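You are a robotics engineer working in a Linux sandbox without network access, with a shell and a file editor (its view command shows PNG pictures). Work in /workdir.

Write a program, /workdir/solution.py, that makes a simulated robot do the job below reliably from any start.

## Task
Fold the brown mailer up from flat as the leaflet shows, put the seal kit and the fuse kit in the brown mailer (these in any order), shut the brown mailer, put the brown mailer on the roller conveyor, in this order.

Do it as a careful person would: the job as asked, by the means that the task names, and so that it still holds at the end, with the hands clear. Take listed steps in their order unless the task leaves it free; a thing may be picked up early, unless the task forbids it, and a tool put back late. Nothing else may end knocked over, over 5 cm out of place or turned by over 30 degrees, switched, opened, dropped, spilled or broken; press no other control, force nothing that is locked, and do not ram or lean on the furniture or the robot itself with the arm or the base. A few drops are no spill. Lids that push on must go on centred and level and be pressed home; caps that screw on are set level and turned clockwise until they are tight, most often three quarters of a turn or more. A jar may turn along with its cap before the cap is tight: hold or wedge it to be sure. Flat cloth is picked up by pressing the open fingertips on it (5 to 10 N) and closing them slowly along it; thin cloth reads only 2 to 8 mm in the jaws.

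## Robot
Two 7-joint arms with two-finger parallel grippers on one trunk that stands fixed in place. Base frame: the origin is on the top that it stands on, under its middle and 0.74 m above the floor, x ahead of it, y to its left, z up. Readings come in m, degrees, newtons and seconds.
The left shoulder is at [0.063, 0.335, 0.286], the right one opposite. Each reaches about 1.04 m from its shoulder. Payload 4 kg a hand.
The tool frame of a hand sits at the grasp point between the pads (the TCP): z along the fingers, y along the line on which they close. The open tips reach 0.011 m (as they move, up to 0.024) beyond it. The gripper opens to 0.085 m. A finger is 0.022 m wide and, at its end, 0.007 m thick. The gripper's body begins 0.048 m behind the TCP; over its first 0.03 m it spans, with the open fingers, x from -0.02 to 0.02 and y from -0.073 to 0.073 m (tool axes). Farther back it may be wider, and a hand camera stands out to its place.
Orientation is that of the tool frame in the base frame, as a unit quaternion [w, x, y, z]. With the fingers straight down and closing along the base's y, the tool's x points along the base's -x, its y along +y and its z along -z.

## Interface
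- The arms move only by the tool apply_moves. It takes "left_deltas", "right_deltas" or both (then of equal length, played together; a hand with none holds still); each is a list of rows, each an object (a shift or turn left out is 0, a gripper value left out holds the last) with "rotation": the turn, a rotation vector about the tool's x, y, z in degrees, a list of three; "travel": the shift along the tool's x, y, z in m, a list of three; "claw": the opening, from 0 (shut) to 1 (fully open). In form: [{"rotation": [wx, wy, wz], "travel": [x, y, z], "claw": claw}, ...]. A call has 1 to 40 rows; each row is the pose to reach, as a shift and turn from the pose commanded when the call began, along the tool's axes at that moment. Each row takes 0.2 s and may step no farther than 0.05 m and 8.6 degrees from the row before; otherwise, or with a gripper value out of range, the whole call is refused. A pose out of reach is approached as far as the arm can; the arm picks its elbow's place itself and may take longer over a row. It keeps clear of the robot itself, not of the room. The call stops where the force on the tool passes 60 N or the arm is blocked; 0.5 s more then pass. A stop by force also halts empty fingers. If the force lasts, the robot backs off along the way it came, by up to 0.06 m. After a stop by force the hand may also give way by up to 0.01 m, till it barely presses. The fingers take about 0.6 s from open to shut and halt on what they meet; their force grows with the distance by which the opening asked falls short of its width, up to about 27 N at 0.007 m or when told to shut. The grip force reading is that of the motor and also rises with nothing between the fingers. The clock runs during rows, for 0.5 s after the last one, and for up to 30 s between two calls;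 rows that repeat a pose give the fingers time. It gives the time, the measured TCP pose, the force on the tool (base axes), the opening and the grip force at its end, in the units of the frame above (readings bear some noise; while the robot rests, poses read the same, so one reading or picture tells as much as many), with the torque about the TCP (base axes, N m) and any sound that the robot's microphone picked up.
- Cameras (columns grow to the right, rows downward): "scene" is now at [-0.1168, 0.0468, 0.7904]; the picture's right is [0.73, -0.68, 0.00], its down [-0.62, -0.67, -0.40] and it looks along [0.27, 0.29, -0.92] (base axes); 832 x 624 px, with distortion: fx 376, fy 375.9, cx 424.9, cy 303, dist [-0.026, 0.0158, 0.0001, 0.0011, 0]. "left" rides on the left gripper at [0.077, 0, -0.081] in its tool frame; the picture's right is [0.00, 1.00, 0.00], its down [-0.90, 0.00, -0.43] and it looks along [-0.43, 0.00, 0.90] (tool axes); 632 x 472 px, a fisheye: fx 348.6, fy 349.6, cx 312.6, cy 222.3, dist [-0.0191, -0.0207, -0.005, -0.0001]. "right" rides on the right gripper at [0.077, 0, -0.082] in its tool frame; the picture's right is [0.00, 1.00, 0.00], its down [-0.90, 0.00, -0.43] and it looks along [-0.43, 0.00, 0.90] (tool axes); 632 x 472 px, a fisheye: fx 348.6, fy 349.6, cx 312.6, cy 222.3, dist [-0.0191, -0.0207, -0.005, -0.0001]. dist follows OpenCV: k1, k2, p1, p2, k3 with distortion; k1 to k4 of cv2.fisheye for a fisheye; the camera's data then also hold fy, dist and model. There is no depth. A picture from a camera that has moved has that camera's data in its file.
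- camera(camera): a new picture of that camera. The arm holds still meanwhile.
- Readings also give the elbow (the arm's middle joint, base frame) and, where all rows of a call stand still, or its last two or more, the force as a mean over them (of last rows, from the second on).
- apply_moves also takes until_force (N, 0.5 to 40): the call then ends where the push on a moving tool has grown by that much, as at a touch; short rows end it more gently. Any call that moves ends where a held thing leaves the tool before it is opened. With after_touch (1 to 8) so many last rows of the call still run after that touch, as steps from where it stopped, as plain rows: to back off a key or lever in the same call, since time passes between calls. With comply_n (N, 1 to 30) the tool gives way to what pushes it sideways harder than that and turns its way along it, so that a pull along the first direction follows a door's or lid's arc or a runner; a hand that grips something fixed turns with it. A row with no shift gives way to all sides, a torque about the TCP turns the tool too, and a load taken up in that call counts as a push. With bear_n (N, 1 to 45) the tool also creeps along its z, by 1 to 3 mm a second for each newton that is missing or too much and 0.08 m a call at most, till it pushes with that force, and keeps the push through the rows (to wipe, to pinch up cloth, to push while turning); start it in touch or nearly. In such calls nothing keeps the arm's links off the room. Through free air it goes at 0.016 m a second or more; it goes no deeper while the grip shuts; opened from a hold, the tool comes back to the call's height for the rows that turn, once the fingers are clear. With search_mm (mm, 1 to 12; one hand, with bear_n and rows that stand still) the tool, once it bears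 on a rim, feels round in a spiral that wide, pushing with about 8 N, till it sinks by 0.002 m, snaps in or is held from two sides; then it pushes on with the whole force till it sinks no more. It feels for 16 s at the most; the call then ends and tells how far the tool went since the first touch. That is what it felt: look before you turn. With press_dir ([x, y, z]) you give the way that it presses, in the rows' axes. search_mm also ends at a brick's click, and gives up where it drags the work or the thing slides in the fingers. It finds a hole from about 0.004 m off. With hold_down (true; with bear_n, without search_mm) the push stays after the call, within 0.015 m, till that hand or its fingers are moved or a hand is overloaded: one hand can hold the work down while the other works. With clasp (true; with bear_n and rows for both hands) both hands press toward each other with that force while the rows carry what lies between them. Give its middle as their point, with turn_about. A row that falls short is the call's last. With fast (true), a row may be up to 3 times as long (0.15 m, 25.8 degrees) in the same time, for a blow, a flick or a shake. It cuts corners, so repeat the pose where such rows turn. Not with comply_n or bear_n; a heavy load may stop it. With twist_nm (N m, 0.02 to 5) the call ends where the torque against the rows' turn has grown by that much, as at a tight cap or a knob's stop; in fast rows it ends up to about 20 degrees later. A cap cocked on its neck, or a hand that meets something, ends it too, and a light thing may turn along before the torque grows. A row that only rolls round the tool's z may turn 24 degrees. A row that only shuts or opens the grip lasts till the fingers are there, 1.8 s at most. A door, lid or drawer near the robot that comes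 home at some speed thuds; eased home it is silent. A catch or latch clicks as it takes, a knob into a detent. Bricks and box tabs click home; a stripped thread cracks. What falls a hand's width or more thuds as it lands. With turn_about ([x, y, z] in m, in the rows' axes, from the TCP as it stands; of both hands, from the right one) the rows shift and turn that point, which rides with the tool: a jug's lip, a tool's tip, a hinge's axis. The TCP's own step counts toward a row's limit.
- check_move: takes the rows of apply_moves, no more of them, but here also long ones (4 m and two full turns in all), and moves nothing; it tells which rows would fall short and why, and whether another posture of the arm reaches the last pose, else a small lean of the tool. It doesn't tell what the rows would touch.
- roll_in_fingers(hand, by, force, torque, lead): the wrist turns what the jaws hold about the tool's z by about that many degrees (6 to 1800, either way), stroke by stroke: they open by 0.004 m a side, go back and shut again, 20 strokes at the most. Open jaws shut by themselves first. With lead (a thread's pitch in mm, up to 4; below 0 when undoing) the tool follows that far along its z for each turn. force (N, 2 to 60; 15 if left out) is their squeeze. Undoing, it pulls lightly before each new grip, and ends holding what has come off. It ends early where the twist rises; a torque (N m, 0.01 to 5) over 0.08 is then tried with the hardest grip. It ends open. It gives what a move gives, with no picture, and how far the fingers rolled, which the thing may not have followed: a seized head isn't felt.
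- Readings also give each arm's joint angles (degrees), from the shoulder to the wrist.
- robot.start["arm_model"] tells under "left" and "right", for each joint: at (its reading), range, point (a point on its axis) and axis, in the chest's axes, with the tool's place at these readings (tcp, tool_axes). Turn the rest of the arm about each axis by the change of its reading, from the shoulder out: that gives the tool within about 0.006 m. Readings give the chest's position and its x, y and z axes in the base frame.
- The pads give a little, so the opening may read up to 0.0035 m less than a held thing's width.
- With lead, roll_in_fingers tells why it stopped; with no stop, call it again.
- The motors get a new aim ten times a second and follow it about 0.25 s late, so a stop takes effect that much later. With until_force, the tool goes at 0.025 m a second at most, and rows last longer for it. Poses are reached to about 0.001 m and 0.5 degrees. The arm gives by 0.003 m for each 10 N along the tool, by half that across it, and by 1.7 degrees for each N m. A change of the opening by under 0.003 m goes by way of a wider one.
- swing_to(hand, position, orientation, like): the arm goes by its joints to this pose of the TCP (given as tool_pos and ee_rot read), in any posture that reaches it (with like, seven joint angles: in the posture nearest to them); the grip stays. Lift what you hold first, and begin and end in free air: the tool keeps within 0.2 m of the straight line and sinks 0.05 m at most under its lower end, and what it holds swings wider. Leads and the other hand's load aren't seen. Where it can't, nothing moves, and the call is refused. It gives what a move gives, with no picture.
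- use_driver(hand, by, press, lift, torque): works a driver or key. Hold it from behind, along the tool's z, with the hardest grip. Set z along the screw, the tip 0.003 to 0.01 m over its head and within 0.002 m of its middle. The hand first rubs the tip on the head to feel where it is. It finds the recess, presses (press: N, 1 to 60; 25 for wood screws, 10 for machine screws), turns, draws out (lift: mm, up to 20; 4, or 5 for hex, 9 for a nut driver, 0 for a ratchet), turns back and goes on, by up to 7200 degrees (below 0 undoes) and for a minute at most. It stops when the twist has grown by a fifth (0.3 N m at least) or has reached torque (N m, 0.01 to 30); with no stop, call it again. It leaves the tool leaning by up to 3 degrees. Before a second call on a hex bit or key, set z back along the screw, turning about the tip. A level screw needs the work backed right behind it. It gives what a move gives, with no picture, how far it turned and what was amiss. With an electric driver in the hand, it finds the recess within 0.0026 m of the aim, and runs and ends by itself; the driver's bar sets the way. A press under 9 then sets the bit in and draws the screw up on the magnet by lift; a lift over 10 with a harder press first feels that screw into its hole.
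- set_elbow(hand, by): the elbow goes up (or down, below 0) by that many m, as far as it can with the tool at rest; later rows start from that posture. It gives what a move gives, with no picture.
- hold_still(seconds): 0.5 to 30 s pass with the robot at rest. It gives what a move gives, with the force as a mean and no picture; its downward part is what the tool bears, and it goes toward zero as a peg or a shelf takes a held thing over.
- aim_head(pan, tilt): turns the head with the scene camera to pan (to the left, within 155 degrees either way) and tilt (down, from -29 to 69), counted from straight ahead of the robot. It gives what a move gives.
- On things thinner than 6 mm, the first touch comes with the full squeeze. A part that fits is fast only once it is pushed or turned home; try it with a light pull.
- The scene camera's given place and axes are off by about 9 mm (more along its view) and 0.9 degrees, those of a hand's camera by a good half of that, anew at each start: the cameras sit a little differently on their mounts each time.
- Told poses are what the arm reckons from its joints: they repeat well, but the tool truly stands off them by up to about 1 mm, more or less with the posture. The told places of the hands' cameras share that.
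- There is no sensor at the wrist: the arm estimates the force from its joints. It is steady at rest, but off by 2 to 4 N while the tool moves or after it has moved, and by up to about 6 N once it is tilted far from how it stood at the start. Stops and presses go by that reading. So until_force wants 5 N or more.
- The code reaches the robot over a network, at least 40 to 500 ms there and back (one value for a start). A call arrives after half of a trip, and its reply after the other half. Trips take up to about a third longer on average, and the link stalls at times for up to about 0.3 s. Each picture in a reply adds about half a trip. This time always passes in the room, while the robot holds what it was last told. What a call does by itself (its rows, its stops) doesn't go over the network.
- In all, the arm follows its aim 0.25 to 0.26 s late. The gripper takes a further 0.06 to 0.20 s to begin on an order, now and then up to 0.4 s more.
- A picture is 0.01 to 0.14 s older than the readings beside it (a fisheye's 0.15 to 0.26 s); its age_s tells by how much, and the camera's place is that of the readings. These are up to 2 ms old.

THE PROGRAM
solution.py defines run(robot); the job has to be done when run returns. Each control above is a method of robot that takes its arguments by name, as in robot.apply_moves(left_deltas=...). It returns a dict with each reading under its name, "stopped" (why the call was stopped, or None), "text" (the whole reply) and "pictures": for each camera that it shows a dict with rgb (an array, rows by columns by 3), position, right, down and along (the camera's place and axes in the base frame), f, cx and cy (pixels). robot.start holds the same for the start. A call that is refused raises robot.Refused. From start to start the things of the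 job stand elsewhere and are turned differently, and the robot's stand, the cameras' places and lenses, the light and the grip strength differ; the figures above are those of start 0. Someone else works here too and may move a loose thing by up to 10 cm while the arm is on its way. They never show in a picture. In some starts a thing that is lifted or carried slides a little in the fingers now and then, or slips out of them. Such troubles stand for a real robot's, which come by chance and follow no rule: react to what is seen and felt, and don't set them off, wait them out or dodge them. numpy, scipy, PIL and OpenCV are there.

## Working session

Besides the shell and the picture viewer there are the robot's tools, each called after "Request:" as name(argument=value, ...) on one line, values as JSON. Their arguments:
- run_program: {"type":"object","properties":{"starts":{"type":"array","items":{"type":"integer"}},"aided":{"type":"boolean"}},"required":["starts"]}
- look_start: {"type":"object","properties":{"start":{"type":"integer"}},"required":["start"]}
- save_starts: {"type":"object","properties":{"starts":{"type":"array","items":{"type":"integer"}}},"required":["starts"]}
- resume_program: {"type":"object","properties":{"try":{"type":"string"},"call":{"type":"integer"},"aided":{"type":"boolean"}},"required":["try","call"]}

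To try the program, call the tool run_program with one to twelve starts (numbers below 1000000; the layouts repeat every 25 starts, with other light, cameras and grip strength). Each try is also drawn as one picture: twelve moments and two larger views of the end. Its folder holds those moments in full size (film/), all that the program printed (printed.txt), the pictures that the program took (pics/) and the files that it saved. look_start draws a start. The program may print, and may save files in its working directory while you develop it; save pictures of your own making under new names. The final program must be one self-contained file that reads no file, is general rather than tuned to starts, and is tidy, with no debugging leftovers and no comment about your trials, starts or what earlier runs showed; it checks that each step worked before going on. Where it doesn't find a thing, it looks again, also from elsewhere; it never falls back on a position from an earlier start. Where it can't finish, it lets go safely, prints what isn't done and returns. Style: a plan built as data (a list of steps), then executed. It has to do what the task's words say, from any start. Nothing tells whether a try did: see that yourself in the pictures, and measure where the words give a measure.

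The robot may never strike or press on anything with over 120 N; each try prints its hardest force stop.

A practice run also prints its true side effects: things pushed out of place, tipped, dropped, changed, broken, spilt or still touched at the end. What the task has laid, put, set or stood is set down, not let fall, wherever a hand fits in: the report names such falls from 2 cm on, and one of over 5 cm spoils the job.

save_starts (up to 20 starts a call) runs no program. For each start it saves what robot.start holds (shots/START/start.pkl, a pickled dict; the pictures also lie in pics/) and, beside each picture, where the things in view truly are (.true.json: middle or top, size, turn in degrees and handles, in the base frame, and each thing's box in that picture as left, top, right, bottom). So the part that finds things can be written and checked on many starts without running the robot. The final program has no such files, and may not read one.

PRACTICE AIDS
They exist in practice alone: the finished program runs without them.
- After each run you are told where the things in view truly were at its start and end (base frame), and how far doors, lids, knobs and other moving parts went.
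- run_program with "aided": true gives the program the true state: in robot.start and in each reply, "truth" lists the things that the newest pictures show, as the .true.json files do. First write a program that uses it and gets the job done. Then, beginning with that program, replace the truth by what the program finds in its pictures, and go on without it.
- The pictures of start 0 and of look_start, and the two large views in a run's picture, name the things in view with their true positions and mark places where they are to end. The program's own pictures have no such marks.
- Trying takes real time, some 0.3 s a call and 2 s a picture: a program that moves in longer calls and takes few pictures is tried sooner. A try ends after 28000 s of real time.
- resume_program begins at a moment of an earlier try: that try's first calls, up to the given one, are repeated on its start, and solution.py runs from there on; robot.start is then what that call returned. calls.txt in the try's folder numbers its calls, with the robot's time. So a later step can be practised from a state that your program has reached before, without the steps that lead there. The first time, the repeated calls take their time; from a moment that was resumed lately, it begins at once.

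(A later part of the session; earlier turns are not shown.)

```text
truly, at the end (base frame, m): roller conveyor top [0.085, 0.625, 0.05], turned 90.0 degrees; brown mailer right wall top middle [0.182, 0.54, 0.11], turned to 93.2 degrees (shut 90.0, open 0.0); brown mailer right lid wing middle [0.182, 0.55, 0.088], turned to 94.3 degrees (shut 90.0, open 0.0); brown mailer right outer wall middle [0.182, 0.537, 0.081], turned to 89.5 degrees (shut 90.0, open 0.0); brown mailer back wall middle [0.236, 0.625, 0.081], turned to 91.3 degrees (shut 90.0, open 0.0); brown mailer lid middle [0.183, 0.625, 0.11], turned to 89.7 degrees (shut 90.0, open 0.0); first dispatch roller middle [0.287, 0.625, 0.038], turned to 0.0 degrees (shut 0.0, open 360.0); second dispatch roller middle [0.256, 0.625, 0.038], turned to 0.0 degrees (shut 0.0, open 360.0); third dispatch roller middle [0.225, 0.625, 0.038], turned to -1.3 degrees (shut 0.0, open 360.0); brown mailer left wall top middle [0.183, 0.71, 0.11], turned to 93.0 degrees (shut 90.0, open 0.0); fourth dispatch roller middle [0.194, 0.625, 0.038], turned to -0.8 degrees (shut 0.0, open 360.0); brown mailer front wall middle [0.127, 0.626, 0.081], turned to 87.4 degrees (shut 90.0, open 0.0); brown mailer left inner wall middle [0.183, 0.707, 0.081], turned to 86.3 degrees (shut 90.0, open 0.0); fifth dispatch roller middle [0.163, 0.625, 0.038], turned to -2.3 degrees (shut 0.0, open 360.0); brown mailer left outer wall middle [0.183, 0.714, 0.081], turned to 89.6 degrees (shut 90.0, open 0.0); sixth dispatch roller middle [0.132, 0.625, 0.038], turned to -3.6 degrees (shut 0.0, open 360.0)
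truly, parts that move: brown mailer left inner wall turns from 90 (shut) to 0 (open) degrees: 0 at the start, 0 to 108.6 on the way, 86.3 at the end; brown mailer left wall top turns from 90 (shut) to 0 (open) degrees: 0 at the start, 0 to 94.9 on the way, 93 at the end; brown mailer left front ear turns from 90 (shut) to 0 (open) degrees: -0 at the start, -50.2 to 149 on the way, 89.5 at the end; brown mailer left outer wall turns from 90 (shut) to 0 (open) degrees: -0 at the start, -0 to 90.4 on the way, 89.6 at the end; first dispatch roller turns from 0 (shut) to 360 (open) degrees: 0 at the start, 0 to 0 on the way, 0 at the end; brown mailer left back ear turns from 90 (shut) to 0 (open) degrees: 0 at the start, -71.6 to 152.3 on the way, 89.4 at the end; second dispatch roller turns from 0 (shut) to 360 (open) degrees: 0 at the start, 0 to 0 on the way, 0 at the end; brown mailer front wall turns from 90 (shut) to 0 (open) degrees: -0 at the start, -0 to 152.4 on the way, 87.4 at the end
The mailer is folded, packed, shut and on the conveyor.

start 108: the program ran to its end; ended at 1476 s after 664 calls; force stops 0; side effects: none; picture: runs/049_start108/film.png
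truly, at the start (base frame, m): brown mailer middle [0.245, 0.203, 0.002], turned 94.0 degrees; seal kit middle [0.252, -0.099, 0.009], turned 68.0 degrees; brown mailer inside top [0.241, 0.203, 0.003], turned 94.0 degrees; fuse kit middle [0.114, -0.093, 0.009], turned 96.0 degrees; roller conveyor top [0.085, 0.625, 0.05], turned 90.0 degrees; brown mailer left front ear middle [0.334, 0.1, 0.002], turned to -0.0 degrees (shut 90.0, open 0.0); brown mailer front wall middle [0.328, 0.208, 0.002], turned to 0.0 degrees (shut 90.0, open 0.0); brown mailer left outer wall middle [0.252, 0.085, 0.002], turned to -0.0 degrees (shut 90.0, open 0.0); brown mailer left wall top middle [0.254, 0.052, 0.002], turned to 0.0 degrees (shut 90.0, open 0.0); first dispatch roller middle [0.287, 0.625, 0.038], turned to 0.0 degrees (shut 0.0, open 360.0); brown mailer left inner wall middle [0.256, 0.02, 0.002], turned to 0.0 degrees (shut 90.0, open 0.0); second dispatch roller middle [0.256, 0.625, 0.038], turned to 0.0 degrees (shut 0.0, open 360.0); third dispatch roller middle [0.225, 0.625, 0.038], turned to 0.0 degrees (shut 0.0, open 360.0); brown mailer right front ear middle [0.32, 0.317, 0.002], turned to -0.0 degrees (shut 90.0, open 0.0); fourth dispatch roller middle [0.194, 0.625, 0.038], turned to 0.0 degrees (shut 0.0, open 360.0); brown mailer left back ear middle [0.17, 0.089, 0.002], turned to 0.0 degrees (shut 90.0, open 0.0)
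truly, at the end (base frame, m): brown mailer middle [0.179, 0.625, 0.052], turned -90.0 degrees; roller conveyor top [0.085, 0.625, 0.05], turned 90.0 degrees; brown mailer right wall top middle [0.179, 0.54, 0.11], turned to 93.1 degrees (shut 90.0, open 0.0); brown mailer right lid wing middle [0.18, 0.551, 0.087], turned to 96.2 degrees (shut 90.0, open 0.0); brown mailer right outer wall middle [0.179, 0.537, 0.081], turned to 89.5 degrees (shut 90.0, open 0.0); brown mailer back wall middle [0.232, 0.625, 0.081], turned to 91.3 degrees (shut 90.0, open 0.0); brown mailer lid middle [0.179, 0.625, 0.109], turned to 90.7 degrees (shut 90.0, open 0.0); first dispatch roller middle [0.287, 0.625, 0.038], turned to 0.0 degrees (shut 0.0, open 360.0); second dispatch roller middle [0.256, 0.625, 0.038], turned to 0.0 degrees (shut 0.0, open 360.0); third dispatch roller middle [0.225, 0.625, 0.038], turned to -9.7 degrees (shut 0.0, open 360.0); brown mailer left wall top middle [0.179, 0.71, 0.11], turned to 93.0 degrees (shut 90.0, open 0.0); fourth dispatch roller middle [0.194, 0.625, 0.038], turned to -3.4 degrees (shut 0.0, open 360.0); brown mailer front wall middle [0.124, 0.625, 0.081], turned to 87.8 degrees (shut 90.0, open 0.0); fifth dispatch roller middle [0.163, 0.625, 0.038], turned to -0.2 degrees (shut 0.0, open 360.0); brown mailer left inner wall middle [0.179, 0.707, 0.081], turned to 86.3 degrees (shut 90.0, open 0.0); brown mailer left outer wall middle [0.179, 0.714, 0.081], turned to 89.6 degrees (shut 90.0, open 0.0)
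truly, parts that move: brown mailer left front ear turns from 90 (shut) to 0 (open) degrees: -0 at the start, -58 to 153.5 on the way, 89.5 at the end; brown mailer front wall turns from 90 (shut) to 0 (open) degrees: 0 at the start, 0 to 154.7 on the way, 87.8 at the end; brown mailer left outer wall turns from 90 (shut) to 0 (open) degrees: -0 at the start, -0 to 90.4 on the way, 89.6 at the end; brown mailer left wall top turns from 90 (shut) to 0 (open) degrees: 0 at the start, 0 to 97.9 on the way, 93 at the end; first dispatch roller turns from 0 (shut) to 360 (open) degrees: 0 at the start, 0 to 0 on the way, 0 at the end; brown mailer left inner wall turns from 90 (shut) to 0 (open) degrees: 0 at the start, 0 to 103 on the way, 86.3 at the end; second dispatch roller turns from 0 (shut) to 360 (open) degrees: 0 at the start, 0 to 0 on the way, 0 at the end; third dispatch roller turns from 0 (shut) to 360 (open) degrees: 0 at the start, -9.7 to 0 on the way, -9.7 at the end
The mailer is folded, packed, shut and on the conveyor.

start 109: the program ran to its end; ended at 1698 s after 658 calls; force stops 0; side effects: none; picture: runs/049_start109/film.png
truly, at the start (base frame, m): brown mailer middle [0.242, 0.233, 0.002], turned 73.0 degrees; seal kit middle [0.103, -0.105, 0.009], turned 1.0 degrees; brown mailer inside top [0.238, 0.234, 0.003], turned 73.0 degrees; fuse kit middle [0.282, -0.095, 0.009], turned 59.0 degrees; roller conveyor top [0.085, 0.625, 0.05], turned 90.0 degrees; first dispatch roller middle [0.287, 0.625, 0.038], turned to 0.0 degrees (shut 0.0, open 360.0); second dispatch roller middle [0.256, 0.625, 0.038], turned to 0.0 degrees (shut 0.0, open 360.0); brown mailer left front ear middle [0.288, 0.105, 0.002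], turned to -0.0 degrees (shut 90.0, open 0.0); brown mailer right inner wall middle [0.296, 0.408, 0.002], turned to 0.0 degrees (shut 90.0, open 0.0); third dispatch roller middle [0.225, 0.625, 0.038], turned to 0.0 degrees (shut 0.0, open 360.0); brown mailer front wall middle [0.321, 0.208, 0.002], turned to 0.0 degrees (shut 90.0, open 0.0); brown mailer right wall top middle [0.286, 0.377, 0.002], turned to 0.0 degrees (shut 90.0, open 0.0); brown mailer left outer wall middle [0.207, 0.12, 0.002], turned to -0.0 degrees (shut 90.0, open 0.0); brown mailer left wall top middle [0.197, 0.088, 0.002], turned to 0.0 degrees (shut 90.0, open 0.0); brown mailer left inner wall middle [0.187, 0.058, 0.002], turned to 0.0 degrees (shut 90.0, open 0.0); brown mailer right front ear middle [0.352, 0.312, 0.002], turned to -0.0 degrees (shut 90.0, open 0.0)
truly, at the end (base frame, m): roller conveyor top [0.085, 0.625, 0.05], turned 90.0 degrees; brown mailer right wall top middle [0.181, 0.539, 0.11], turned to 93.3 degrees (shut 90.0, open 0.0); brown mailer right lid wing middle [0.181, 0.55, 0.087], turned to 95.3 degrees (shut 90.0, open 0.0); brown mailer right outer wall middle [0.181, 0.536, 0.081], turned to 89.6 degrees (shut 90.0, open 0.0); brown mailer back wall middle [0.234, 0.625, 0.081], turned to 91.3 degrees (shut 90.0, open 0.0); brown mailer lid middle [0.181, 0.625, 0.109], turned to 90.6 degrees (shut 90.0, open 0.0); first dispatch roller middle [0.287, 0.625, 0.038], turned to 0.0 degrees (shut 0.0, open 360.0); second dispatch roller middle [0.256, 0.625, 0.038], turned to 0.0 degrees (shut 0.0, open 360.0); third dispatch roller middle [0.225, 0.625, 0.038], turned to -4.0 degrees (shut 0.0, open 360.0); brown mailer left wall top middle [0.181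, 0.71, 0.11], turned to 92.7 degrees (shut 90.0, open 0.0); fourth dispatch roller middle [0.194, 0.625, 0.038], turned to -3.9 degrees (shut 0.0, open 360.0); brown mailer front wall middle [0.125, 0.625, 0.081], turned to 87.5 degrees (shut 90.0, open 0.0); brown mailer left inner wall middle [0.181, 0.706, 0.081], turned to 86.6 degrees (shut 90.0, open 0.0); fifth dispatch roller middle [0.163, 0.625, 0.038], turned to -4.1 degrees (shut 0.0, open 360.0); brown mailer left outer wall middle [0.181, 0.713, 0.081], turned to 89.5 degrees (shut 90.0, open 0.0); sixth dispatch roller middle [0.132, 0.625, 0.038], turned to -3.2 degrees (shut 0.0, open 360.0)
truly, parts that move: first dispatch roller turns from 0 (shut) to 360 (open) degrees: 0 at the start, 0 to 0 on the way, 0 at the end; second dispatch roller turns from 0 (shut) to 360 (open) degrees: 0 at the start, 0 to 0 on the way, 0 at the end; brown mailer left front ear turns from 90 (shut) to 0 (open) degrees: -0 at the start, -52.4 to 150.8 on the way, 89.4 at the end; brown mailer right inner wall turns from 90 (shut) to 0 (open) degrees: 0 at the start, 0 to 109.1 on the way, 86 at the end; third dispatch roller turns from 0 (shut) to 360 (open) degrees: 0 at the start, -4 to 0 on the way, -4 at the end; brown mailer front wall turns from 90 (shut) to 0 (open) degrees: 0 at the start, 0 to 153 on the way, 87.5 at the end; brown mailer right wall top turns from 90 (shut) to 0 (open) degrees: 0 at the start, 0 to 96.9 on the way, 93.3 at the end; brown mailer left outer wall turns from 90 (shut) to 0 (open) degrees: -0 at the start, -0 to 90.4 on the way, 89.5 at the end
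The mailer is folded, packed, shut and on the conveyor.

start 110: the program ran to its end; ended at 1605 s after 662 calls; force stops 0; side effects: none; picture: runs/049_start110/film.png
truly, at the start (base frame, m): brown mailer middle [0.22, 0.19, 0.002], turned 128.0 degrees; seal kit middle [0.24, -0.12, 0.009], turned -69.0 degrees; brown mailer inside top [0.217, 0.188, 0.003], turned 128.0 degrees; fuse kit middle [0.034, -0.141, 0.009], turned 77.0 degrees; roller conveyor top [0.085, 0.625, 0.05], turned 90.0 degrees; brown mailer left inner wall middle [0.332, 0.045, 0.002], turned to 0.0 degrees (shut 90.0, open 0.0); brown mailer left wall top middle [0.312, 0.071, 0.002], turned to 0.0 degrees (shut 90.0, open 0.0); brown mailer left outer wall middle [0.292, 0.097, 0.002], turned to -0.0 degrees (shut 90.0, open 0.0); brown mailer left front ear middle [0.352, 0.154, 0.002], turned to -0.0 degrees (shut 90.0, open 0.0); brown mailer left back ear middle [0.222, 0.054, 0.002], turned to 0.0 degrees (shut 90.0, open 0.0); first dispatch roller middle [0.287, 0.625, 0.038], turned to 0.0 degrees (shut 0.0, open 360.0); brown mailer front wall middle [0.286, 0.241, 0.002], turned to 0.0 degrees (shut 90.0, open 0.0); second dispatch roller middle [0.256, 0.625, 0.038], turned to 0.0 degrees (shut 0.0, open 360.0); brown mailer left lid wing middle [0.149, 0.011, 0.002], turned to 0.0 degrees (shut 90.0, open 0.0); brown mailer back wall middle [0.154, 0.139, 0.002], turned to -0.0 degrees (shut 90.0, open 0.0); third dispatch roller middle [0.225, 0.625, 0.038], turned to 0.0 degrees (shut 0.0, open 360.0)
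truly, at the end (base frame, m): roller conveyor top [0.085, 0.625, 0.05], turned 90.0 degrees; brown mailer right wall top middle [0.18, 0.537, 0.11], turned to 93.3 degrees (shut 90.0, open 0.0); brown mailer right lid wing middle [0.18, 0.548, 0.088], turned to 96.6 degrees (shut 90.0, open 0.0); brown mailer right outer wall middle [0.18, 0.534, 0.081], turned to 89.5 degrees (shut 90.0, open 0.0); brown mailer back wall middle [0.233, 0.623, 0.081], turned to 91.3 degrees (shut 90.0, open 0.0); brown mailer lid middle [0.18, 0.623, 0.109], turned to 90.1 degrees (shut 90.0, open 0.0); first dispatch roller middle [0.287, 0.625, 0.038], turned to 0.0 degrees (shut 0.0, open 360.0); second dispatch roller middle [0.256, 0.625, 0.038], turned to 0.0 degrees (shut 0.0, open 360.0); third dispatch roller middle [0.225, 0.625, 0.038], turned to -7.5 degrees (shut 0.0, open 360.0); brown mailer left wall top middle [0.18, 0.708, 0.11], turned to 92.8 degrees (shut 90.0, open 0.0); fourth dispatch roller middle [0.194, 0.625, 0.038], turned to 0.8 degrees (shut 0.0, open 360.0); brown mailer front wall middle [0.125, 0.623, 0.081], turned to 87.5 degrees (shut 90.0, open 0.0); brown mailer left inner wall middle [0.18, 0.704, 0.081], turned to 86.5 degrees (shut 90.0, open 0.0); fifth dispatch roller middle [0.163, 0.625, 0.038], turned to 7.5 degrees (shut 0.0, open 360.0); brown mailer left outer wall middle [0.18, 0.711, 0.081], turned to 89.6 degrees (shut 90.0, open 0.0); sixth dispatch roller middle [0.132, 0.625, 0.038], turned to 0.5 degrees (shut 0.0, open 360.0)
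truly, parts that move: brown mailer left inner wall turns from 90 (shut) to 0 (open) degrees: 0 at the start, 0 to 110 on the way, 86.5 at the end; brown mailer left wall top turns from 90 (shut) to 0 (open) degrees: 0 at the start, 0 to 95.8 on the way, 92.8 at the end; brown mailer left outer wall turns from 90 (shut) to 0 (open) degrees: -0 at the start, -0 to 90.4 on the way, 89.6 at the end; brown mailer left front ear turns from 90 (shut) to 0 (open) degrees: -0 at the start, -30.7 to 150.1 on the way, 89.5 at the end; brown mailer left back ear turns from 90 (shut) to 0 (open) degrees: 0 at the start, -70.9 to 152.1 on the way, 89.4 at the end; first dispatch roller turns from 0 (shut) to 360 (open) degrees: 0 at the start, 0 to 0 on the way, 0 at the end; brown mailer front wall turns from 90 (shut) to 0 (open) degrees: 0 at the start, 0 to 154.1 on the way, 87.5 at the end; second dispatch roller turns from 0 (shut) to 360 (open) degrees: 0 at the start, 0 to 0 on the way, 0 at the end
The mailer is folded, packed, shut and on the conveyor.

start 111: the program ran to its end; ended at 248 s after 116 calls; force stops 0; side effects: none; picture: runs/049_start111/film.png
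truly, at the start (base frame, m): brown mailer middle [0.232, 0.229, 0.002], turned 108.0 degrees; seal kit middle [0.24, -0.045, 0.009], turned 115.0 degrees; brown mailer inside top [0.228, 0.228, 0.003], turned 108.0 degrees; fuse kit middle [0.107, -0.181, 0.009], turned 89.0 degrees; roller conveyor top [0.085, 0.575, 0.05], turned 90.0 degrees; brown mailer left inner wall middle [0.289, 0.055, 0.002], turned to 0.0 degrees (shut 90.0, open 0.0); brown mailer left wall top middle [0.279, 0.086, 0.002], turned to 0.0 degrees (shut 90.0, open 0.0); brown mailer left front ear middle [0.344, 0.152, 0.002], turned to -0.0 degrees (shut 90.0, open 0.0); first dispatch roller middle [0.287, 0.575, 0.038], turned to 0.0 degrees (shut 0.0, open 360.0); brown mailer left outer wall middle [0.269, 0.117, 0.002], turned to -0.0 degrees (shut 90.0, open 0.0); second dispatch roller middle [0.256, 0.575, 0.038], turned to 0.0 degrees (shut 0.0, open 360.0); brown mailer right front ear middle [0.276, 0.358, 0.002], turned to -0.0 degrees (shut 90.0, open 0.0); third dispatch roller middle [0.225, 0.575, 0.038], turned to 0.0 degrees (shut 0.0, open 360.0); brown mailer left back ear middle [0.188, 0.1, 0.002], turned to 0.0 degrees (shut 90.0, open 0.0); brown mailer front wall middle [0.311, 0.255, 0.002], turned to 0.0 degrees (shut 90.0, open 0.0); fourth dispatch roller middle [0.194, 0.575, 0.038], turned to 0.0 degrees (shut 0.0, open 360.0)
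truly, at the end (base frame, m): brown mailer middle [0.232, 0.229, 0.002], turned 108.0 degrees; seal kit middle [0.24, -0.045, 0.009], turned 115.0 degrees; brown mailer inside top [0.228, 0.228, 0.003], turned 108.0 degrees; fuse kit middle [0.107, -0.181, 0.009], turned 89.0 degrees; roller conveyor top [0.085, 0.575, 0.05], turned 90.0 degrees; first dispatch roller middle [0.287, 0.575, 0.038], turned to 0.0 degrees (shut 0.0, open 360.0); second dispatch roller middle [0.256, 0.575, 0.038], turned to 0.0 degrees (shut 0.0, open 360.0); third dispatch roller middle [0.225, 0.575, 0.038], turned to 0.0 degrees (shut 0.0, open 360.0); fourth dispatch roller middle [0.194, 0.575, 0.038], turned to 0.0 degrees (shut 0.0, open 360.0); brown mailer right front ear middle [0.276, 0.358, 0.002], turned to -0.0 degrees (shut 90.0, open 0.0); fifth dispatch roller middle [0.163, 0.575, 0.038], turned to 0.0 degrees (shut 0.0, open 360.0); brown mailer right inner wall middle [0.175, 0.403, 0.002], turned to 0.0 degrees (shut 90.0, open 0.0); sixth dispatch roller middle [0.132, 0.575, 0.038], turned to 0.0 degrees (shut 0.0, open 360.0); brown mailer right wall top middle [0.185, 0.373, 0.002], turned to 0.0 degrees (shut 90.0, open 0.0); brown mailer right outer wall middle [0.195, 0.341, 0.002], turned to -0.0 degrees (shut 90.0, open 0.0); brown mailer front wall middle [0.311, 0.255, 0.002], turned to 0.0 degrees (shut 90.0, open 0.0)
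truly, parts that move: brown mailer left inner wall turns from 90 (shut) to 0 (open) degrees: 0 at the start, 0 to 0 on the way, 0 at the end; brown mailer left wall top turns from 90 (shut) to 0 (open) degrees: 0 at the start, 0 to 0 on the way, 0 at the end; brown mailer left front ear turns from 90 (shut) to 0 (open) degrees: -0 at the start, -0 to -0 on the way, -0 at the end; first dispatch roller turns from 0 (shut) to 360 (open) degrees: 0 at the start, 0 to 0 on the way, 0 at the end; brown mailer left outer wall turns from 90 (shut) to 0 (open) degrees: -0 at the start, -0 to -0 on the way, -0 at the end; second dispatch roller turns from 0 (shut) to 360 (open) degrees: 0 at the start, 0 to 0 on the way, 0 at the end; brown mailer right front ear turns from 90 (shut) to 0 (open) degrees: -0 at the start, -0 to -0 on the way, -0 at the end; third dispatch roller turns from 0 (shut) to 360 (open) degrees: 0 at the start, 0 to 0 on the way, 0 at the end
Could not put the fuse kit aside: the fuse kit is not where it was.
Could not put the fuse kit aside: the fuse kit is not where it was.
Could not put the fuse kit aside: the fuse kit is not where it was.
Could not put the fuse kit aside: the fuse kit is not where it was.
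Stopped: could not put the fuse kit aside. Not done: put the fuse kit aside; put the seal kit aside; raise the front wall; measure the mailer from all sides; raise the back wall; fold in the ears of one end; fold in the ears of one end; roll in the wall of one end; roll in the wall of one end; bend the tuck flap; bend a wing of the lid; bend a wing of the lid; put the fuse kit in the mailer; put the seal kit in the mailer; shut the mailer; put the mailer on the conveyor.

start 113: the program ran to its end; ended at 1535 s after 646 calls; force stops 0; side effects: none; picture: runs/049_start113/film.png
truly, at the start (base frame, m): brown mailer middle [0.176, 0.229, 0.002], turned 88.0 degrees; seal kit middle [0.203, -0.069, 0.009], turned 6.0 degrees; brown mailer inside top [0.172, 0.229, 0.003], turned 88.0 degrees; fuse kit middle [0.102, -0.153, 0.009], turned 15.0 degrees; roller conveyor top [0.035, 0.575, 0.05], turned 90.0 degrees; first dispatch roller middle [0.237, 0.575, 0.038], turned to 0.0 degrees (shut 0.0, open 360.0); second dispatch roller middle [0.206, 0.575, 0.038], turned to 0.0 degrees (shut 0.0, open 360.0); brown mailer left front ear middle [0.253, 0.117, 0.002], turned to -0.0 degrees (shut 90.0, open 0.0); brown mailer right front ear middle [0.262, 0.334, 0.002], turned to -0.0 degrees (shut 90.0, open 0.0); third dispatch roller middle [0.175, 0.575, 0.038], turned to 0.0 degrees (shut 0.0, open 360.0); brown mailer left inner wall middle [0.168, 0.046, 0.002], turned to 0.0 degrees (shut 90.0, open 0.0); brown mailer right inner wall middle [0.184, 0.412, 0.002], turned to 0.0 degrees (shut 90.0, open 0.0); brown mailer left wall top middle [0.17, 0.078, 0.002], turned to 0.0 degrees (shut 90.0, open 0.0); brown mailer right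 wall top middle [0.182, 0.38, 0.002], turned to 0.0 degrees (shut 90.0, open 0.0); brown mailer left outer wall middle [0.171, 0.111, 0.002], turned to -0.0 degrees (shut 90.0, open 0.0); fourth dispatch roller middle [0.144, 0.575, 0.038], turned to 0.0 degrees (shut 0.0, open 360.0)
truly, at the end (base frame, m): roller conveyor top [0.035, 0.575, 0.05], turned 90.0 degrees; brown mailer right wall top middle [0.171, 0.491, 0.11], turned to 93.2 degrees (shut 90.0, open 0.0); brown mailer back wall middle [0.224, 0.576, 0.081], turned to 91.3 degrees (shut 90.0, open 0.0); brown mailer lid middle [0.171, 0.576, 0.109], turned to 90.0 degrees (shut 90.0, open 0.0); brown mailer right lid wing middle [0.171, 0.501, 0.088], turned to 96.2 degrees (shut 90.0, open 0.0); brown mailer right outer wall middle [0.171, 0.488, 0.081], turned to 89.5 degrees (shut 90.0, open 0.0); first dispatch roller middle [0.237, 0.575, 0.038], turned to 0.0 degrees (shut 0.0, open 360.0); brown mailer left wall top middle [0.17, 0.661, 0.11], turned to 91.9 degrees (shut 90.0, open 0.0); second dispatch roller middle [0.206, 0.575, 0.038], turned to -0.2 degrees (shut 0.0, open 360.0); third dispatch roller middle [0.175, 0.575, 0.038], turned to -1.3 degrees (shut 0.0, open 360.0); brown mailer left inner wall middle [0.17, 0.657, 0.081], turned to 87.4 degrees (shut 90.0, open 0.0); brown mailer front wall middle [0.115, 0.576, 0.081], turned to 87.9 degrees (shut 90.0, open 0.0); brown mailer left outer wall middle [0.17, 0.665, 0.081], turned to 89.5 degrees (shut 90.0, open 0.0); fourth dispatch roller middle [0.144, 0.575, 0.038], turned to -4.7 degrees (shut 0.0, open 360.0); fifth dispatch roller middle [0.113, 0.575, 0.038], turned to 0.0 degrees (shut 0.0, open 360.0); sixth dispatch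 roller middle [0.082, 0.575, 0.038], turned to 0.0 degrees (shut 0.0, open 360.0)
truly, parts that move: first dispatch roller turns from 0 (shut) to 360 (open) degrees: 0 at the start, 0 to 0 on the way, 0 at the end; second dispatch roller turns from 0 (shut) to 360 (open) degrees: 0 at the start, -0.2 to 0.9 on the way, -0.2 at the end; brown mailer left front ear turns from 90 (shut) to 0 (open) degrees: -0 at the start, -51.7 to 152.7 on the way, 89.4 at the end; brown mailer right front ear turns from 90 (shut) to 0 (open) degrees: -0 at the start, -51.7 to 152.7 on the way, 89.5 at the end; third dispatch roller turns from 0 (shut) to 360 (open) degrees: 0 at the start, -1.3 to 0 on the way, -1.3 at the end; brown mailer left inner wall turns from 90 (shut) to 0 (open) degrees: 0 at the start, 0 to 109.2 on the way, 87.4 at the end; brown mailer right inner wall turns from 90 (shut) to 0 (open) degrees: 0 at the start, 0 to 109.5 on the way, 86.1 at the end; brown mailer left wall top turns from 90 (shut) to 0 (open) degrees: 0 at the start, 0 to 93.8 on the way, 91.9 at the end
The mailer is folded, packed, shut and on the conveyor.

start 114: the program ran to its end; ended at 1528 s after 664 calls; force stops 0; side effects: none; picture: runs/049_start114/film.png
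truly, at the start (base frame, m): brown mailer middle [0.275, 0.244, 0.002], turned 64.0 degrees; seal kit middle [0.335, -0.172, 0.009], turned -89.0 degrees; brown mailer inside top [0.271, 0.246, 0.003], turned 64.0 degrees; fuse kit middle [0.171, -0.174, 0.009], turned 75.0 degrees; roller conveyor top [0.135, 0.625, 0.05], turned 90.0 degrees; brown mailer left front ear middle [0.301, 0.11, 0.002], turned to -0.0 degrees (shut 90.0, open 0.0); brown mailer front wall middle [0.35, 0.208, 0.002], turned to 0.0 degrees (shut 90.0, open 0.0); brown mailer left wall top middle [0.209, 0.108, 0.002], turned to 0.0 degrees (shut 90.0, open 0.0); brown mailer left outer wall middle [0.223, 0.138, 0.002], turned to -0.0 degrees (shut 90.0, open 0.0); brown mailer left inner wall middle [0.195, 0.079, 0.002], turned to 0.0 degrees (shut 90.0, open 0.0); first dispatch roller middle [0.337, 0.625, 0.038], turned to 0.0 degrees (shut 0.0, open 360.0); second dispatch roller middle [0.306, 0.625, 0.038], turned to 0.0 degrees (shut 0.0, open 360.0); third dispatch roller middle [0.275, 0.625, 0.038], turned to 0.0 degrees (shut 0.0, open 360.0); brown mailer right inner wall middle [0.355, 0.409, 0.002], turned to 0.0 degrees (shut 90.0, open 0.0); fourth dispatch roller middle [0.244, 0.625, 0.038], turned to 0.0 degrees (shut 0.0, open 360.0); brown mailer left back ear middle [0.154, 0.182, 0.002], turned to 0.0 degrees (shut 90.0, open 0.0)
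truly, at the end (base frame, m): brown mailer middle [0.183, 0.624, 0.052], turned -90.0 degrees; brown mailer inside top [0.187, 0.624, 0.053], turned -90.0 degrees; brown mailer right wall top middle [0.183, 0.539, 0.11], turned to 93.4 degrees (shut 90.0, open 0.0); brown mailer right lid wing middle [0.183, 0.55, 0.088], turned to 96.7 degrees (shut 90.0, open 0.0); brown mailer right outer wall middle [0.183, 0.536, 0.081], turned to 89.6 degrees (shut 90.0, open 0.0); brown mailer back wall middle [0.236, 0.624, 0.081], turned to 91.3 degrees (shut 90.0, open 0.0); brown mailer lid middle [0.183, 0.624, 0.11], turned to 89.7 degrees (shut 90.0, open 0.0); first dispatch roller middle [0.337, 0.625, 0.038], turned to 0.0 degrees (shut 0.0, open 360.0); second dispatch roller middle [0.306, 0.625, 0.038], turned to 0.0 degrees (shut 0.0, open 360.0); third dispatch roller middle [0.275, 0.625, 0.038], turned to 0.0 degrees (shut 0.0, open 360.0); fourth dispatch roller middle [0.244, 0.625, 0.038], turned to 0.0 degrees (shut 0.0, open 360.0); fifth dispatch roller middle [0.213, 0.625, 0.038], turned to -5.3 degrees (shut 0.0, open 360.0); brown mailer left wall top middle [0.183, 0.71, 0.11], turned to 93.5 degrees (shut 90.0, open 0.0); brown mailer front wall middle [0.128, 0.624, 0.081], turned to 87.8 degrees (shut 90.0, open 0.0); sixth dispatch roller middle [0.182, 0.625, 0.038], turned to 1.8 degrees (shut 0.0, open 360.0); brown mailer left inner wall middle [0.183, 0.706, 0.081], turned to 85.8 degrees (shut 90.0, open 0.0)
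truly, parts that move: brown mailer left front ear turns from 90 (shut) to 0 (open) degrees: -0 at the start, -55.9 to 152.7 on the way, 89.5 at the end; brown mailer front wall turns from 90 (shut) to 0 (open) degrees: 0 at the start, 0 to 154 on the way, 87.8 at the end; brown mailer left wall top turns from 90 (shut) to 0 (open) degrees: 0 at the start, 0 to 97.3 on the way, 93.5 at the end; brown mailer left outer wall turns from 90 (shut) to 0 (open) degrees: -0 at the start, -0 to 90.4 on the way, 89.6 at the end; brown mailer left inner wall turns from 90 (shut) to 0 (open) degrees: 0 at the start, 0 to 110.6 on the way, 85.8 at the end; first dispatch roller turns from 0 (shut) to 360 (open) degrees: 0 at the start, 0 to 0 on the way, 0 at the end; second dispatch roller turns from 0 (shut) to 360 (open) degrees: 0 at the start, 0 to 0 on the way, 0 at the end; third dispatch roller turns from 0 (shut) to 360 (open) degrees: 0 at the start, 0 to 0 on the way, 0 at the end
Could not put the fuse kit aside: the fingers came down on the fuse kit.
The mailer is folded, packed, shut and on the conveyor.
```

```bash
cd /workdir; ls; ls runs/049_start111 runs/049_start111/pics | head -80; cat runs/049_start111/printed.txt
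```

```text
__pycache__
old
pics
runs
s
shots
solution.py
start0
w
runs/049_start111:
calls.txt
film
film.png
pics
printed.txt
solution.py

runs/049_start111/pics:
000_left.json
000_left.png
000_right.json
000_right.png
000_scene.json
000_scene.png
010_scene.json
010_scene.png
016_left.json
016_left.png
022_left.json
022_left.png
032_right.json
032_right.png
038_right.json
038_right.png
043_scene.json
043_scene.png
044_scene.json
044_scene.png
045_scene.json
045_scene.png
046_scene.json
046_scene.png
047_scene.json
047_scene.png
048_scene.json
048_scene.png
049_scene.json
049_scene.png
050_scene.json
050_scene.png
056_left.json
056_left.png
071_right.json
071_right.png
081_scene.json
081_scene.png
082_scene.json
082_scene.png
092_right.json
092_right.png
102_scene.json
102_scene.png
103_scene.json
103_scene.png
112_right.json
112_right.png
122_scene.json
122_scene.png
123_scene.json
123_scene.png
132_right.json
132_right.png
Could not put the fuse kit aside: the fuse kit is not where it was.
Could not put the fuse kit aside: the fuse kit is not where it was.
Could not put the fuse kit aside: the fuse kit is not where it was.
Could not put the fuse kit aside: the fuse kit is not where it was.
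Stopped: could not put the fuse kit aside. Not done: put the fuse kit aside; put the seal kit aside; raise the front wall; measure the mailer from all sides; raise the back wall; fold in the ears of one end; fold in the ears of one end; roll in the wall of one end; roll in the wall of one end; bend the tuck flap; bend a wing of the lid; bend a wing of the lid; put the fuse kit in the mailer; put the seal kit in the mailer; shut the mailer; put the mailer on the conveyor.
```

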